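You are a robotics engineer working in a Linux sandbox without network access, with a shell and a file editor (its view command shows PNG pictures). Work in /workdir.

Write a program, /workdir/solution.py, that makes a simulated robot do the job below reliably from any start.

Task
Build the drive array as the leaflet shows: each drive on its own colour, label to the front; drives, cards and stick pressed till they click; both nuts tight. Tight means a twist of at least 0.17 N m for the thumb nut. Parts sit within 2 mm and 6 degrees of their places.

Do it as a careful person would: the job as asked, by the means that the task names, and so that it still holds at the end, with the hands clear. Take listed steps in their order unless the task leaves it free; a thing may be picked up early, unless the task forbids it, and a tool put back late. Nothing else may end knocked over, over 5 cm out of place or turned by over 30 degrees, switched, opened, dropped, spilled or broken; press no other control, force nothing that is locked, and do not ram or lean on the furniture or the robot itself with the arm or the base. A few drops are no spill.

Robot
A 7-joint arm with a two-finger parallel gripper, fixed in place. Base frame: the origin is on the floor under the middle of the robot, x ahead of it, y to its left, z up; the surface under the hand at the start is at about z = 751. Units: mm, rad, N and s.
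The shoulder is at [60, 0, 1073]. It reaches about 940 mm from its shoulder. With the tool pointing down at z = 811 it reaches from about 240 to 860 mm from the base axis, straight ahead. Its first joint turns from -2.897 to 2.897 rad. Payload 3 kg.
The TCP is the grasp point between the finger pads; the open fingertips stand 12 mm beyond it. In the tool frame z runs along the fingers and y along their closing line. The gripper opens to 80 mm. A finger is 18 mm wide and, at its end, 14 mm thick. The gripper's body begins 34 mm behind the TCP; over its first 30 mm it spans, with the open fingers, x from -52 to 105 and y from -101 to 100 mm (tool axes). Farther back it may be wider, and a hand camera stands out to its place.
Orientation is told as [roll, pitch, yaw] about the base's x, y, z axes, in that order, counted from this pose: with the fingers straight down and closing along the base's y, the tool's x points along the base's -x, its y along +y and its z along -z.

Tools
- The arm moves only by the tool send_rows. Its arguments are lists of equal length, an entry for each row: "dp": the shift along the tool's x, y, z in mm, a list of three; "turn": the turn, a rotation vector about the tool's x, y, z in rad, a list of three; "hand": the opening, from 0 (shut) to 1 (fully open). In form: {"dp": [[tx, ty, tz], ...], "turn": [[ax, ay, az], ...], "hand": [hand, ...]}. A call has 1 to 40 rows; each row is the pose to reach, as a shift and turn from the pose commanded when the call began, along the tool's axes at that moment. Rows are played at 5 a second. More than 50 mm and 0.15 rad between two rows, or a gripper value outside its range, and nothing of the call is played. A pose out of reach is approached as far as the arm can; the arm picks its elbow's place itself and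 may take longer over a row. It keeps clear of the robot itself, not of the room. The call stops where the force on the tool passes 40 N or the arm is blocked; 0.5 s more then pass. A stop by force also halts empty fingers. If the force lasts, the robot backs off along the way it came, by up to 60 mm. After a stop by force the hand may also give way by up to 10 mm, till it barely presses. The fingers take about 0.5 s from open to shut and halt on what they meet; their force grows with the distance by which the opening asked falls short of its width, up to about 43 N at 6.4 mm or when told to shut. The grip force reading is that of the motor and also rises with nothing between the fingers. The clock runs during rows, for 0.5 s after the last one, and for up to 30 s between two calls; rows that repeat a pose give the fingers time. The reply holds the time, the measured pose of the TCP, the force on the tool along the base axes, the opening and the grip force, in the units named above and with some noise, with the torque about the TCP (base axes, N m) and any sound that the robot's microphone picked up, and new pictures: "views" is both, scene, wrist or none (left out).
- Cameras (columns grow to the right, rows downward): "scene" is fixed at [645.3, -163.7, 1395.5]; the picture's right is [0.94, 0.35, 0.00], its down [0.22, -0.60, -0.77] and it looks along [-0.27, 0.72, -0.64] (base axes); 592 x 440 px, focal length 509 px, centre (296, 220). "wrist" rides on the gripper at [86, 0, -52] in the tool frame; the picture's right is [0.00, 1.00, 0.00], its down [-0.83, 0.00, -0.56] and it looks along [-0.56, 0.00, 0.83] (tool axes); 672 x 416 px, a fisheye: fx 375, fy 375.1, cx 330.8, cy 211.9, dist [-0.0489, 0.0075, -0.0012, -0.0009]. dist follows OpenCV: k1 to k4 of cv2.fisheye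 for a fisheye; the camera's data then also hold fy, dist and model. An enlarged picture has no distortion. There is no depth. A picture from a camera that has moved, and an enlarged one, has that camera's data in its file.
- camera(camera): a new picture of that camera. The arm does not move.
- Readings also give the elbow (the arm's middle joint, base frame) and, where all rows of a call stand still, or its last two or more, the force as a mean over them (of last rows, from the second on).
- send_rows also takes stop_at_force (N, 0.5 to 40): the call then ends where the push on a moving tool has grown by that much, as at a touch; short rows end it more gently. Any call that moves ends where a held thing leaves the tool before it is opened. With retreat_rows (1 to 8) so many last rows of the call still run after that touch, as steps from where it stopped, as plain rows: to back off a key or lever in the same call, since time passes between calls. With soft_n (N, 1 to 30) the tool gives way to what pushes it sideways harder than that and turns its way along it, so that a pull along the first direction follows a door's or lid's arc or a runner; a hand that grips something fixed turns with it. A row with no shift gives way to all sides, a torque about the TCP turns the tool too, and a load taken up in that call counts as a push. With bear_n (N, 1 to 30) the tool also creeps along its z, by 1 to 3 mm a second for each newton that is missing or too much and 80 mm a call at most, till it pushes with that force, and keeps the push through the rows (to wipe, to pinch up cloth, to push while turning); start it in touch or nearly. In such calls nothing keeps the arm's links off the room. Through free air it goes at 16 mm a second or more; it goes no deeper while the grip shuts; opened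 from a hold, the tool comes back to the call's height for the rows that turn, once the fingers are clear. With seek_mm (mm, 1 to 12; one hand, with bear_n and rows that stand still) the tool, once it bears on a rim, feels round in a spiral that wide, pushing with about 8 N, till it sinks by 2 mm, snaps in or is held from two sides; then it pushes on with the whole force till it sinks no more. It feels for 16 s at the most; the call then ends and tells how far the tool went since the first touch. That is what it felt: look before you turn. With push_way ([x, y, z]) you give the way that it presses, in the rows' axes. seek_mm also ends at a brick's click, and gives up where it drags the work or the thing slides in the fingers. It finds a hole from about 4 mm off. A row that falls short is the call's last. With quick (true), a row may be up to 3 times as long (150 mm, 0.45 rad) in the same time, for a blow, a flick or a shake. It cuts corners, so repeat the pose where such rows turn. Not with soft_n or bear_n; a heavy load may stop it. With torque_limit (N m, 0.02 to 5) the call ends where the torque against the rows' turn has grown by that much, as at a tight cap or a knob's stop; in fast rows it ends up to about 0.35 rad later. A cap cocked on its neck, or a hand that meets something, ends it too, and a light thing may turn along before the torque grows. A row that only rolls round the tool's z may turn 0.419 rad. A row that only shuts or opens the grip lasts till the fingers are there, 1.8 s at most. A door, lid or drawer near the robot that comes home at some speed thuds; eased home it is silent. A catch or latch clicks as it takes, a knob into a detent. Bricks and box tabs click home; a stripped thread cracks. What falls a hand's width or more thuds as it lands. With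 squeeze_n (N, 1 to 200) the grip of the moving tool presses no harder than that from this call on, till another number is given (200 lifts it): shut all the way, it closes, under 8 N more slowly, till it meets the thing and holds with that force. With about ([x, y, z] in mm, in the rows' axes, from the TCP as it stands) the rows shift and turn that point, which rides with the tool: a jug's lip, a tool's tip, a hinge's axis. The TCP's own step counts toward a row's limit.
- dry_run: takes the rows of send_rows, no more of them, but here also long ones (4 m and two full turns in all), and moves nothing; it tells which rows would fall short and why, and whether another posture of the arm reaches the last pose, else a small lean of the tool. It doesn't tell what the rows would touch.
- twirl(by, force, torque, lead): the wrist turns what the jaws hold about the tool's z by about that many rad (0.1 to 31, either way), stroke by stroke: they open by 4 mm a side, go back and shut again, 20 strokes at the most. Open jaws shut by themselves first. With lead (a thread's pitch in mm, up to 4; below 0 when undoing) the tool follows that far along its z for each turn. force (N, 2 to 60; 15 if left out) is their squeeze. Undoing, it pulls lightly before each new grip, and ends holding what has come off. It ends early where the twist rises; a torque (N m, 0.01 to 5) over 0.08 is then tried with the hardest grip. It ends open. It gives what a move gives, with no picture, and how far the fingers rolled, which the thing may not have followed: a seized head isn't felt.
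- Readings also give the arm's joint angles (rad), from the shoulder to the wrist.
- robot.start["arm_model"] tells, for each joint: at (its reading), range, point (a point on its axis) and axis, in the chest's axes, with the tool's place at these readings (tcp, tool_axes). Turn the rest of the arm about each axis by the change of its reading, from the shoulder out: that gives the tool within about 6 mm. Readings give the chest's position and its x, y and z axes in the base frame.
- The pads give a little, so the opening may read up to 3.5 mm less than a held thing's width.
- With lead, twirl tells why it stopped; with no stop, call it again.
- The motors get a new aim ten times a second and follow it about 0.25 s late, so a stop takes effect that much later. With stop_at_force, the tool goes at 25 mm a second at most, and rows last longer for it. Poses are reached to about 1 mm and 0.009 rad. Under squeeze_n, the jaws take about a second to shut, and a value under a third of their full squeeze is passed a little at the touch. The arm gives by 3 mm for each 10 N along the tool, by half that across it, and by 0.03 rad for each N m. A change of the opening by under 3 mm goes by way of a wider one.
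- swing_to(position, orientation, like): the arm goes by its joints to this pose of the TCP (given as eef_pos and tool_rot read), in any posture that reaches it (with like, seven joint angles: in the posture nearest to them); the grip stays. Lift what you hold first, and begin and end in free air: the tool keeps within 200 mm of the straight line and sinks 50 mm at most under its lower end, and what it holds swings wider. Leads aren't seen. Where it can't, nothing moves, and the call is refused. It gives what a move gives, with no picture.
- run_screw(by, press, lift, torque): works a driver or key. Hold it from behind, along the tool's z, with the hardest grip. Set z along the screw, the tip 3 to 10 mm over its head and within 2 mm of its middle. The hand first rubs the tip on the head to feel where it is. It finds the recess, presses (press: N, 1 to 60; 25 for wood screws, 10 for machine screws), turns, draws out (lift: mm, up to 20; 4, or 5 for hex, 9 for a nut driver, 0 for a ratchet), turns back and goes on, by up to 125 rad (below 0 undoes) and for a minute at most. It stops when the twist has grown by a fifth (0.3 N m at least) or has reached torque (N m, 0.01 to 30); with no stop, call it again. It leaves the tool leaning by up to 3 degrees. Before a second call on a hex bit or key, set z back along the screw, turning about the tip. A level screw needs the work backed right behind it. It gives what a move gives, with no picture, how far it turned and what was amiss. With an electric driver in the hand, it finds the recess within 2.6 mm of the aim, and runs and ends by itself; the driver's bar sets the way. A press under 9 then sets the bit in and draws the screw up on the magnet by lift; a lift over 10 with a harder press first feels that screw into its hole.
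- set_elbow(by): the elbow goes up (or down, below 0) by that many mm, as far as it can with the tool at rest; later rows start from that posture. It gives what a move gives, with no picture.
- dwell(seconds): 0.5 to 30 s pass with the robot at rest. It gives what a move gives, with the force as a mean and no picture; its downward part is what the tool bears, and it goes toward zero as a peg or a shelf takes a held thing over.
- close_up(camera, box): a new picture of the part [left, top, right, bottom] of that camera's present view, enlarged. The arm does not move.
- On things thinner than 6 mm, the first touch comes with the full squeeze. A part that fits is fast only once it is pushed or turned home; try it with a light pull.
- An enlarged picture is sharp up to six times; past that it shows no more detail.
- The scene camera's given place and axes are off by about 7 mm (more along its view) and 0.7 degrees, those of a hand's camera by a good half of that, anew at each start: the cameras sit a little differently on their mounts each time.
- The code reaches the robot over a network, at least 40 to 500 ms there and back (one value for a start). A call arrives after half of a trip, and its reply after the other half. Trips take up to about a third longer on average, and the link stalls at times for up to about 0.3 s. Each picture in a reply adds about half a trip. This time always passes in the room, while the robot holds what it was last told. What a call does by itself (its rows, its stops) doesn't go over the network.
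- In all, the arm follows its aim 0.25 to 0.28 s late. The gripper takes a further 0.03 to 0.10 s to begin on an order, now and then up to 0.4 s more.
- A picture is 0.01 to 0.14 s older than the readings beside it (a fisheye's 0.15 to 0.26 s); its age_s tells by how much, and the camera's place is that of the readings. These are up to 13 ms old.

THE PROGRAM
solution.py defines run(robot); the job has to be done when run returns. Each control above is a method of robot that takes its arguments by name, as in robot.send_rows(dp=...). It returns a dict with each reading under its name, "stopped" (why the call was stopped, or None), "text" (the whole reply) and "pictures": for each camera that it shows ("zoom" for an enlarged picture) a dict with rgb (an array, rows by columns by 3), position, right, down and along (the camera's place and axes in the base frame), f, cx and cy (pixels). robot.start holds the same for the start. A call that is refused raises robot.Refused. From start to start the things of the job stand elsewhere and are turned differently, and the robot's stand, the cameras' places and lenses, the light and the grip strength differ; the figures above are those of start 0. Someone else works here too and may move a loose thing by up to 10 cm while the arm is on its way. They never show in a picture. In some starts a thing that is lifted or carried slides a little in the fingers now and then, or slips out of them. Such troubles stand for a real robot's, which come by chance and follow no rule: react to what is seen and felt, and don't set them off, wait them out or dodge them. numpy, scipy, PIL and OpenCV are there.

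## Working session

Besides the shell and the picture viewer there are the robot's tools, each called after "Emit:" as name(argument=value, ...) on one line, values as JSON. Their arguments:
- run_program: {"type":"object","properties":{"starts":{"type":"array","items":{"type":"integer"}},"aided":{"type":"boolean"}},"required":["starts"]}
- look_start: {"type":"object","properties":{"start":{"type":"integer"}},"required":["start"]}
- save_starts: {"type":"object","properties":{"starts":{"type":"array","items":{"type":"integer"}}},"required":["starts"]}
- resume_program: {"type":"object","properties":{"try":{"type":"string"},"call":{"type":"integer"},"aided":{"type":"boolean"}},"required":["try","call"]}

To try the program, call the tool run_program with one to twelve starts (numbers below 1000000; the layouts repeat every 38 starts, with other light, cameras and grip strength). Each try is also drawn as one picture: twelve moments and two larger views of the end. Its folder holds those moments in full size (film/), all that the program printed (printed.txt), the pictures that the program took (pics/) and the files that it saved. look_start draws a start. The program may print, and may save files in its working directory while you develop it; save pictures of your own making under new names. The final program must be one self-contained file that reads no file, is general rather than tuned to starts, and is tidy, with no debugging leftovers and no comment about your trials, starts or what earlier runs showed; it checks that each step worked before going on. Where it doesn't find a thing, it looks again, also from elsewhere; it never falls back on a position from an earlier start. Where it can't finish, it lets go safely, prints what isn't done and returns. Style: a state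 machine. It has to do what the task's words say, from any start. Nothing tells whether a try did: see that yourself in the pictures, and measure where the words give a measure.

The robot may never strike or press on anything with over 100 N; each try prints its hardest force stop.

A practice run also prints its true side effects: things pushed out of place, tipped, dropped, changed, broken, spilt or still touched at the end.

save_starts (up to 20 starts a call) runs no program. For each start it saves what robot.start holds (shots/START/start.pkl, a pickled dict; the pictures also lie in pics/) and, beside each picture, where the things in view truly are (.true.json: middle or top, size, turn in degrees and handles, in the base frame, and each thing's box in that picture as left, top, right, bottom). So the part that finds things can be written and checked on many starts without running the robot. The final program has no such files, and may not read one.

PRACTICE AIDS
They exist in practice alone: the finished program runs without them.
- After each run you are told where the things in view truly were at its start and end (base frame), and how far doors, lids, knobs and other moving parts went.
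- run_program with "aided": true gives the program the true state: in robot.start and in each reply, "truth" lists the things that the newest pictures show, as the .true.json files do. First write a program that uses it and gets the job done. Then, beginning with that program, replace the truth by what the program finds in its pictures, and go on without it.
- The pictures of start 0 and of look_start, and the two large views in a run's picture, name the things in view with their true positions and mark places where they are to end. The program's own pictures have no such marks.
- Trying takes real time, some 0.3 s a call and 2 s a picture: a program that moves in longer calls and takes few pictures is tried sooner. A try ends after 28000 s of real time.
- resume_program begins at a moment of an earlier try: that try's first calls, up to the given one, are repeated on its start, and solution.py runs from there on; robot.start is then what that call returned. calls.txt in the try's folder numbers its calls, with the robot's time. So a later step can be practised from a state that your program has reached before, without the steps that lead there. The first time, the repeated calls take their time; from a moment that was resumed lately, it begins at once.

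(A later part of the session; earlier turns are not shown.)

```bash
cd /workdir && ls && wc -l src/*.py
```

```text
ba.py
build.sh
chk.py
core.py
dev.py
dev.sh
devlib.py
devtail.py
ed.py
ev.sh
geo.py
held.py
lg.sh
lib0.py
lint.py
mont.py
moved.py
pics
plot.py
probe1.py
runs
seg.sh
shots
showfit.py
sn.py
solution.py
src
start0
t1.py
t10.py
t11.py
t12.py
t13.py
t14.py
t15.py
t16.py
t17.py
t18.py
t19.py
t2.py
t20.py
t21.py
t22.py
t23.py
t24.py
t25.py
t26.py
t27.py
t28.py
t29.py
t3.py
t30.py
t31.py
t32.py
t33.py
t34.py
t35.py
t36.py
t37.py
t38.py
t4.py
t5.py
t6.py
t7.py
t8.py
t9.py
tail.py
tail_survey.py
tmp
    90 src/10_head.py
   243 src/20_models.py
   235 src/30_vision.py
   155 src/35_finder.py
   221 src/40_arm.py
   150 src/50_room.py
   359 src/55_parts.py
   434 src/60_sight.py
   482 src/70_job.py
  2369 total
```

```bash
cd /workdir && cat src/60_sight.py
```

```text
# ----------------------------------------------------------------------------- what is where

def levelled(pose, z):
    return flat(*pose[:2, 3], z, yaw_of(pose))


def padded(model, pose, margin):
    corners = apply(pose, model.corners)
    return corners + margin * unit(corners - corners.mean(0))


def gap_between(model, A, B):
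    """How far the corners of a model move, at most, from one pose to the other."""
    return np.linalg.norm(apply(A, model.corners) - apply(B, model.corners), axis=1).max()


# The face that tells how a part is turned: its normal, and points on it.
FACES = {
    'card': (np.array([1.0, 0, 0]), np.array([(0.9, y, z) for y in range(-12, 13, 3) for z in range(27, 43, 3)])),
    'drive': (np.array([0, -1.0, 0]),
              np.array([(x, -4.7, z) for x in (-24, -21, -18, -5, 0, 5, 18, 21, 24) for z in range(80, 93, 3)])),
}


def face_vote(kind, shades, seen):
    """From 1 if the points show a card's plain red side or a drive's label, to -1 for heat sink or hub."""
    if kind == 'card':
        return np.clip((np.median(shades[seen, 0]) - 0.42) / 0.3, -1, 1)
    hub = np.abs(FACES[kind][1][:, 0]) < 10
    if min(seen[hub].mean(), seen[~hub].mean()) < 0.4:
        return 0.0
    return np.clip((0.38 - np.median(shades[seen & hub, 2]) + np.median(shades[seen & ~hub, 2])) / 0.3, -1, 1)


# pose: of a part in the tool's axes; sure: whether both cameras show it so; slid: whether it is clearly not as it was
Held = namedtuple('Held', 'pose sure slid')


class Scene:
    """Where the mat, the chassis and the parts are, and the looks that tell it.

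    pictures: the last wide ones; sights, marks: the pictures and the fits that calibrate the scene camera.
    """
    SCENE_DOUBT = [6, 6, 6, 10, 10, 10] + [0.02] * 6

    def __init__(self, arm):
        self.arm, self.eyes, self.parts = arm, Eyes(arm), leaflet_parts()
        self.room = self.chassis = None
        self.pictures, self.sights, self.marks, self.surveys = [], [], [], 0

    def others(self, part=None):
        """(model, pose) of the chassis and of all parts in sight but this one."""
        return [(MODELS['chassis'], self.chassis)] + [(p.model, p.pose) for p in self.parts
                                                      if p is not part and p.pose is not None]

    def obstacles(self, part=None):
        return self.others(part) + [p.holder for p in self.parts if p.holder]

    def free_seats(self, part):
        taken = [p.seat for p in self.parts if p.done and p.kind == part.kind]
        return [self.chassis @ seat @ twin for seat in part.seats
                if all(distance(seat, T) > 5 for T in taken) for twin in part.twins]

    def planner(self, part, grips=None):
        return Planner(self.room, self.obstacles(part), part, grips)

    def free_height(self, part, tool, opening, least):
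        """How far above that pose the hand has room all round, and at least that far."""
        relief = Relief(self.room.mat, self.obstacles(part))
        heights = least + np.arange(0, 160, 5.0)
        tools = np.array([raised(tool, h) for h in heights])
        gaps = np.minimum(relief.finger_gap(tools, opening), relief.gaps(tools, BODY_SKIN).min(-1))
        return heights[np.argmax(np.r_[gaps[:-1] > 6, True])]

    def cost_of_order(self, first, second):
        """What the two parts of a step cost the planner if they are set in in this order."""
        seats = self.free_seats(first)
        plan = self.planner(first).plan(first.pose, seats)
        seat = min(seats, key=lambda T: gap_between(first.model, T, plan.end))
        obstacles = [(model, seat if pose is first.pose else pose) for model, pose in self.obstacles(second)]
        seats = [T for T in self.free_seats(second) if distance(T, seat) > 5]
        return min(plan.cost, 99) + min(Planner(self.room, obstacles, second).plan(second.pose, seats).cost, 50)

    # ------------------------------------------------------------------------- getting about

    def rise(self, outline=HAND_CORNERS):
        """Straight up, till the hand and its load are above everything."""
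        top = self.room.aloft(self.arm.aim, outline)
        if distance(self.arm.aim, top) > 4 and not self.arm.feel(top, 8, 15):
            raise Trouble(f'the hand was stopped as it rose ({self.arm.stopped})', 'recover')

    def travel(self, goal, outline=HAND_CORNERS):
        """Straight up, across above everything, and straight down; a drifted elbow is righted high up."""
        arm, room = self.arm, self.room
        self.rise(outline)
        if abs(arm.joints[2]) > 0.4 and arm.feel(raised(arm.aim, 80), 8, 15):
            arm.swing(arm.aim)
        over = room.aloft(goal, outline)
        if not (all(arm.swing(stop) for stop in room.route(arm.aim, over, outline))
                and (distance(over, goal) < 0.5 or arm.feel(goal, 5, 15))):
            raise Trouble(f'the arm was stopped on its way ({arm.stopped})', 'recover')

    def look_from(self, target, distances, cost):
        """Goes to the viewpoint for which cost(tools, joints, lines of sight) is least."""
        tools, joints = self.room.viewpoints(target, distances)
        if not len(tools):
            tools, joints = self.room.viewpoints(target, range(200, 600, 40), 10)
        if not len(tools):
            raise Trouble('the hand camera cannot be brought over it', 'search')
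        now = self.arm.chain.solve(self.arm.aim).joints
        effort = 0.08 * np.abs(joints - now).max(1) + 0.15 * np.abs(joints[:, 3]) + (tools[:, 2, 3] - TABLE) / 1000
        self.travel(tools[np.argmin(cost(tools, joints, tools[:, :3, :3] @ CAMERA_AXES[2]) + effort)])

    def wide_picture(self):
        picture = self.eyes.picture('wrist')
        balance(picture, apply(self.room.mat, lattice(range(-380, 381, 20), range(-170, 171, 20), 0)))
        self.eyes.casts['wrist'] = picture.cast
        return picture

    def close_picture(self, part, pose, margin=8, camera='wrist'):
        return self.eyes.picture(camera, padded(part.model, pose, margin))

    def side_look(self, part, merit, next_tool, margin=15):
        """A close picture of a part, from where merit(camera) is high and the next tool pose is near."""
        following = self.arm.chain.solve(next_tool).joints
        self.look_from(apply(part.pose, UP * 0.7 * part.model.height), (190, 230, 270, 310), lambda tools, joints, _: (
            0.15 * np.abs(joints - following).max(1) - [merit(self.eyes.lens('wrist', T)) for T in tools]))
        return self.close_picture(part, part.pose, margin)

    def look_at(self, part, next_tool):
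        """A close picture whose edges fix the part's place on the table well in every direction."""
        model, others, floor = part.model, self.others(part), self.floor(part.pose)

        def merit(lens):
            edges = Edges(lens, model, part.pose, 0, others, floor)
            J = slopes(edges, part.pose, free_basis(model, part.pose[:3, :3])[:2], model.middle)
            return 0.7 * np.log(np.linalg.eigvalsh(J.T * edges.weight @ J)[0] + 0.3)

        return self.side_look(part, merit, next_tool)

    # ------------------------------------------------------------------------- chassis, mat and cameras

    def orient(self, pictures):
        """Finds the chassis and the mat roughly, in a picture of each camera."""
        views = [Overview([p], flat(450, 0, TABLE), (900, 1500), 5) for p in pictures.values()]
        score, self.chassis = max((view.find(chassis_template())[0] for view in views), key=lambda found: found[0])
        for camera, picture in pictures.items():
            balance(picture, apply(self.chassis, ring(rounded(310, 190, 0), 10)[0]))
            self.eyes.casts[camera] = picture.cast
        view = Overview(list(pictures.values()), flat(*self.chassis[:3, 3]), (1300, 1300), 10)
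        mat = view.find(mat_template())[0][1]
        self.room = Room(self.arm.chain, mat @ flat(yaw=np.pi * (mat[:2, 1] @ mat[:2, 3] > 0)))
        return score > 0.11

    def seek_chassis(self, picture, pose, size):
        """Fits the chassis in a picture, within a patch of that size round the pose."""
        model = MODELS['chassis']
        if size:
            pose = Overview([picture], pose, (size, size), 3).find(chassis_template())[0][1]
        return fit([picture], model, pose, free_basis(model), [14, 14, 8, 10], [4, 4, 4, 4, 2, 2], UP * 20)

    def calibrate_hand_camera(self):
        """Looks at the chassis from all round, to learn its place and how the camera sits."""
        pictures, fits = [], []
        for k, roll in enumerate(np.linspace(1.6, -3.1, 8)):
            self.look_from(apply(self.chassis, UP * 20), (230, 270, 310, 350), lambda tools, joints, sights: (
                np.abs(joints[:, 5] - roll) + 2 * np.abs(np.arccos(-tools[:, 2, 2]) - 0.6 * (k % 2))))
            pictures.append(self.eyes.picture('wrist', apply(self.chassis, rounded(260, 140, 20))))
            fits.append(self.seek_chassis(pictures[-1], self.chassis, 0 if k else 420))
            if fits[-1].quality < 0.4:
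                return False
            self.chassis = levelled(fits[-1].pose, TABLE)
        for _ in range(3):
            self.eyes.mounts['wrist'], self.chassis, misfit = calibrate(
                [(p, MODELS['chassis']) for p in pictures], levelled(self.chassis, self.chassis[2, 3]), fits,
                [4, 4, 4, 10, 10, 10, 20, 20, 20, 20, 0.15, 0.15])
            if misfit < 0.22:
                break
            fits = [self.seek_chassis(picture, self.chassis, 0) for picture in pictures]
        return misfit < 0.35

    def calibrate_scene_camera(self):
        """Learns how the scene camera sits: roughly from the chassis, then from all that has been found."""
        model = MODELS['chassis']
        self.eyes.mounts['scene'] = np.zeros(6)
        pictures = [self.eyes.picture('scene', padded(model, self.chassis, 10))]
        found = self.seek_chassis(pictures[0], self.chassis, 360)
        if found.quality < 0.4:
            return False
        self.eyes.mounts['scene'] = calibrate([(pictures[0], model)], self.chassis, [found], self.SCENE_DOUBT)[0]
        self.marks = [fit(pictures, Group([(model, self.chassis)]), np.eye(4), free_basis(model)[:2], [], [1, 1])]
        for kinds in (('drive',), ('card', 'filter', 'stick', 'memory')):
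            members = [(p.model, p.pose) for p in self.parts if p.kind in kinds and p.pose is not None]
            if members:
                group = Group(members)
                pictures.append(self.eyes.picture('scene', padded(group, np.eye(4), 10)))
                self.marks.append(fit(pictures[-1:], group, np.eye(4), free_basis(group)[:2], [7, 7], [3, 3],
                                      floor=self.room.table + 18))
        self.sights = [(picture, Group(self.others())) for picture in pictures]
        self.eyes.mounts['scene'] = calibrate(self.sights, np.eye(4), self.marks, self.SCENE_DOUBT)[0]
        return True

    def refine_scene_camera(self, part, held, pictures):
        """Learns more of the scene camera from a part aloft, if the hand camera shows that it has not slid."""
        near, far = pictures
        kept = fit([near], part.model, near.carrier @ held, free_basis(part.model), [], [0.3] * 6)
        if kept.quality > 0.8 and evidence(kept) > 4:
            group = Group([(part.model, kept.pose)])
            found = fit([far], group, np.eye(4), np.c_[far.axes[:2], np.zeros((2, 3))], [4, 4], [3, 3])
            if found.quality > 0.7 and evidence(found) > 8 and found.spread.max() < 0.3:
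                self.sights.append((far, group))
                self.marks.append(found)
                self.eyes.mounts['scene'] = calibrate(self.sights, np.eye(4), self.marks, self.SCENE_DOUBT)[0]

    def refit_chassis(self, pictures, about=np.zeros(3), load=()):
        """Corrects the chassis' place, most exactly about a point on it; tells whether it was seen.

        It is sought with all that is built on it, where it was and where its template shows it;
        its own edges then set it right, if enough of them show.
        """
        model, basis = MODELS['chassis'], free_basis(MODELS['chassis'])[:3]
        whole = Group([(model, np.eye(4))] + [(p.model, p.seat) for p in self.parts if p.done])
        loose = [(p.model, p.pose) for p in self.parts if not p.done and p.pose is not None] + list(load)
        view = Overview(pictures, self.chassis @ flat(yaw=-0.7), (500, 500), 3)
        shown = view.find(chassis_template()._replace(period=1.4))[0][1]
        still, *moved = (fit(pictures, whole, pose, basis, limits, [1, 1, 0.5], about, loose)
                         for pose, limits in ((self.chassis, []), (self.chassis, [3, 3, 2]), (shown, [6, 6, 4])))
        found = max([still] + [f for f in moved if f.quality > still.quality + 0.04 and evidence(f, 0.45) > 10],
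                    key=lambda f: f.quality)
        if found.quality < 0.52:
            return False
        self.move_chassis(found.pose)
        bare = fit(pictures, model, self.chassis, basis, [], [0.5, 0.5, 0.25], about, self.others()[1:] + list(load))
        if evidence(bare) > 15:
            self.move_chassis(bare.pose)
        return True

    def check_chassis(self, about, load):
        """Refits the chassis from where the hand is, with the scene camera too if the hand camera shows little."""
        corners = apply(self.chassis, rounded(250, 132, 20))
        near = self.eyes.picture('wrist', corners)
        plenty = len(Edges(near, MODELS['chassis'], self.chassis, 0, self.others()[1:] + load).points) > 60
        if plenty and self.refit_chassis([near], about, load):
            return True
        far = self.eyes.picture('scene', corners)
        return self.refit_chassis([near, far], about, load) or self.refit_chassis([far], about, load)

    def move_chassis(self, pose):
        self.chassis = pose
        for part in self.parts:
            if part.done:
                part.pose = pose @ part.seat

    def measure_mat(self):
        room, model = self.room, MODELS['mat']
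        rough = Overview(self.pictures, room.mat, (940, 520), 4).find(mat_template())[0][1]
        rough = levelled(rough @ flat(yaw=np.pi * (rough[:3, 0] @ room.mat[:3, 0] < 0)), self.chassis[2, 3])
        self.room = Room(room.chain, fit(self.pictures, model, rough, free_basis(model)[:3], [5, 5, 3], [3, 3, 3]).pose)

    def measure_leaflet(self):
        model = MODELS['leaflet']
        found = fit(self.pictures + [self.eyes.picture('scene')], model, self.room.mat @ flat(-60, -260),
                    free_basis(model)[:3], [60, 30, 30], [30, 20, 20], np.zeros(3))
        if found.quality > 0.35:
            self.room.leaflet = found.pose

    # ------------------------------------------------------------------------- the parts

    def sweep(self):
        """Takes wide pictures all over the mat, each time from other places."""
        mat, side = self.room.mat, (-1) ** self.surveys
        self.pictures = []
        for x, y in ((-300, 0), (-160, 90), (-100, -90), (50, 90), (150, -90), (290, 90), (330, -90)):
            self.look_from(apply(mat, (x + 25 * (self.surveys % 3), side * y, 0)), (320, 360), lambda tools, _, sights: (
                np.arccos(np.clip(-sights[:, 2], -1, 1)) + 0.5 * np.abs(tools[:, :3, 1] @ mat[:3, 1])))
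            self.pictures.append(self.wide_picture())
        self.surveys += 1

    def take_stock(self):
        """Brings the places of all loose parts up to date with the wide pictures."""
        for part in self.parts:
            if not part.done and part.pose is not None and self.fit_loose(part, self.pictures, part.pose, 2).quality < 0.45:
                part.lose()
        self.detect([p for p in self.parts if p.pose is None], self.pictures, self.room.mat, MAT + 120)

    def in_holder(self, pose):
        return upright(pose) and pose[2, 3] > self.room.table + 3

    def floor(self, pose):
        """How much of a part's foot is out of sight: little on the table, more in a holder."""
        return 11 if self.in_holder(pose) else 1 if upright(pose) else -1

    def fit_loose(self, part, pictures, pose, reach):
        """Fits a part that rests on the table or in its holder, or else leans in some way."""
        model, others, floor = part.model, self.others(part), self.floor(pose)
        basis, lean = free_basis(model, pose[:3, :3]), 1.5 if floor > 1 else 0.4
        limits = [reach, reach, min(reach, 3)] if part.turns or not upright(pose) else [reach, reach]
        found = fit(pictures, model, pose, basis, limits, [2, 2, 2, 0.3, lean, lean], others=others, floor=floor)
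        top = UP * model.height if upright(pose) else model.middle
        overhang = apply(inverse(self.room.mat), found.pose[:3, 3])[0] - TABLE_END
        if upright(pose) and overhang > 2:
            turn = found.pose[:3, :3].T @ self.room.mat[:3, 1] * overhang / model.height
            leaning = found.pose @ frame(top, rot(turn)) @ frame(-top)
            return fit(pictures, model, leaning, basis, [2, 2], [1, 1, 1, 0.3, 0.7, 0.7], top, others, floor)
        if 0.25 < found.quality < 0.7:
            tipped = fit(pictures, model, found.pose, basis[[4, 5, 3, 0, 1, 2]], [5, 5, 2], [2, 2, 1, 1, 1, 1],
                         top, others, floor)
            if tipped.quality > found.quality + 0.15:
                return tipped
        return found

    def detect(self, parts, pictures, place, size):
        """Looks for the parts in a patch of the table, the most distinct ones first."""
        view = Overview(pictures, place, size, 1.6)
        points = apply(place, view.grid)
        x, y, _ = np.moveaxis(apply(inverse(self.room.mat), points), -1, 0)
        on_table = (np.abs(x) < MAT[0] / 2 + 25) & (np.abs(y) < MAT[1] / 2 + 60)
        for part in sorted(parts, key=lambda p: p.colours[0] in ('white', 'black', 'steel')):
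            allowed, best = on_table.copy(), 0.06
            for model, pose in self.others(part):
                for solid in model.solids[:2]:
                    level = points + UP * (apply(pose, solid.middle)[2] - place[2, 3])
                    allowed &= solid.gap(apply(inverse(pose), level)) > 5
            for rest in part.likely_rests():
                period = 2 * np.pi if part.kind == 'comb' or not upright(rest) else np.pi if part.turns else 1e-3
                for score, spot in view.find(part_template(part.model, part.colours, rest, period), 4, allowed=allowed):
                    found = self.fit_loose(part, pictures, spot @ rest, 3)
                    if found.quality > 0.45 and score * found.quality ** 2 > best:
                        best, part.pose = score * found.quality ** 2, found.pose
            if part.pose is not None:
                part.facing = 0.0
                self.settle_facing(part, pictures)
                if self.in_holder(part.pose):
                    part.holder = part.holder_at(part.pose)

    def study(self, part):
        """Looks at a part from three sides, to tell how it lies and which way round."""
        pictures, middle = [], apply(part.pose, part.model.middle)

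        def merit(lens):
            way = unit(lens.eye - middle)
            apart = min([np.linalg.norm(way - unit(p.eye - middle)) for p in pictures] + [1.0])
            return 2 * apart - way[2] + 2 * lens.shows(apply(part.pose, part.model.corners), self.others(part)).mean()

        while len(pictures) < 3:
            pictures.append(self.side_look(part, merit, self.arm.aim, 40))
        before = part.pose
        part.lose()
        self.detect([part], pictures, flat(*middle[:2], self.room.table), (200, 200))
        fits = [self.fit_loose(part, pictures, pose @ turned_over(part.model, turn), 2)
                for pose in (before, part.pose) if pose is not None
                for turn in np.pi * np.eye(1 if part.kind in FACES or self.in_holder(pose) else 4, 3, -1)]
        best = max(fits, key=lambda f: evidence(f) + 4 * upright(f.pose))
        if best.quality < 0.45:
            part.lose()
            raise Trouble('it is not where it was', 'search')
        part.pose, part.strayed, part.facing = best.pose, False, 0.0
        self.settle_facing(part, pictures)

    def settle_facing(self, part, pictures):
        """Adds up what tells how a card or drive is turned, and turns its pose round if need be."""
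        if part.kind not in FACES:
            return
        (normal, points), others = FACES[part.kind], self.others(part)
        for (sign, pose), picture in itertools.product(((1, part.pose), (-1, part.pose @ flat(yaw=np.pi))), pictures):
            world = apply(pose, points)
            seen = picture.shows(world, others)
            slant = unit(picture.eye - world.mean(0)) @ pose[:3, :3] @ normal
            if slant > 0.2 and seen.mean() > 0.4:
                shades = shade(sample(picture.rgb, picture.project(world))) - picture.cast
                part.facing += sign * min(slant / 0.35, 1) * face_vote(part.kind, shades, seen)
        if part.facing < 0:
            part.pose, part.facing = part.pose @ flat(yaw=np.pi), -part.facing

    def look_at_face(self, part, slant):
        (normal, points), others = FACES[part.kind], self.others(part)
        probes = np.vstack([apply(part.pose @ flat(yaw=yaw), points[::4]) for yaw in (0, np.pi)])

        def merit(lens):
            return 2 * lens.shows(probes, others).mean() - 3 * abs(abs(lens.axes[2] @ part.pose[:3, :3] @ normal) - slant)

        self.settle_facing(part, [self.side_look(part, merit, self.arm.aim)])

    def showing_pose(self, part, held, tool, outline):
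        """The tool pose, raised, turned and shifted so that the scene camera sees the held part from its side."""
        room, pivot = self.room, apply(tool @ held, part.model.middle)
        spots = [pivot] + [p for p in pivot + circle(240, 0)[::2]
                           if (np.abs(apply(inverse(room.mat), p)[:2]) < MAT / 2 - 60).all()]
        best, best_score = room.aloft(tool, outline), -np.inf
        for spot, angle in itertools.product(spots, np.radians(range(-90, 91, 15))):
            turned = room.aloft(flat(*spot, angle) @ flat(*-pivot) @ tool, outline)
            effort = 0.06 * abs(angle) + 0.04 * bool(angle) + 0.15 * (spot is not pivot)
            posture, gap = room.margin(turned, outline)
            if posture.slack > 0 and gap > (20 if effort else 0) and 0.75 - effort > best_score:
                lens, pose = self.eyes.lens('scene', turned), turned @ held
                points = apply(pose, part.model.seen_edges(apply(inverse(pose), lens.eye))[0])
                slant = abs(unit(lens.eye - turned[:3, 3]) @ turned[:3, 1])
                score = lens.shows(points).mean() * (0.25 + min(slant, 0.5)) - effort
                if score > best_score:
                    best, best_score = turned, score
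        return best

    def held_pictures(self, part, held):
        corners = np.vstack([padded(part.model, raised(self.arm.pose @ held, -slide), 8) for slide in (0, 20)])
        return [self.eyes.picture(camera, corners) for camera in ('wrist', 'scene')]

    def fit_held(self, part, held, pictures, pivots):
        """How the part is Held; it is sought where it was, and where it may have slid or pivoted to."""
        model, tool, pad = part.model, pictures[0].carrier, apply(inverse(held), PAD)
        across, none = held[1, :3], np.zeros(3)
        down = unit(np.cross(across, np.cross(across, (tool @ held)[2, :3])))
        along, turn = np.cross(across, down), 1 / np.linalg.norm(model.corners - pad, axis=1).max()
        basis = np.array([np.r_[down, none], np.r_[along, none], np.r_[none, across * turn],
                          np.r_[across, none], np.r_[none, along * turn], np.r_[none, down * turn]])
        starts = [(slide, 0, pivot / turn) for slide in range(0, 29, 7) for pivot in pivots]
        starts += [(0, shift, 0) for shift in (8, -8, 16, -16) if any(pivots)]
        kept, near, *far = (fit(pictures, model, twisted(tool @ held, basis[:3], np.array(start), pad), basis, limits,
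                                [doubt] * 3 + [0.4, 0.3, 0.3], pad, self.others(part))
                            for start, limits, doubt in [(none, [], 0.5), (none, [1.5] * 3, 1)] + [(s, [4] * 3, 1) for s in starts])
        found = max(far, key=lambda f: f.quality)
        if found.quality < max(near.quality + 0.15, 0.55):
            found = near
        slid = found.quality > max(kept.quality + 0.15, 0.55) and gap_between(model, found.pose, tool @ held) > 1.8
        views = sum(len(e.points) > 12 for e in found.edges)
        return Held(inverse(tool) @ found.pose, found.quality > 0.6 and views == 2, slid)

    def fit_seated(self, part, seat, heights):
        """Fits of a part over its seat, one near each of the heights."""
        corners = np.vstack([padded(part.model, raised(seat, h), 8) for h in heights])
        pictures = [self.eyes.picture(camera, corners) for camera in ('wrist', 'scene')]
        basis = free_basis(part.model)[[3, 0, 1, 2, 4, 5]]
        return [fit(pictures, part.model, raised(seat, h), basis, [1.5], [1, 0.5, 0.5, 0.5, 0.7, 0.7],
                    others=self.others(part), floor=min(part.entry, 12) * (part.kind != 'nut')) for h in heights]
```

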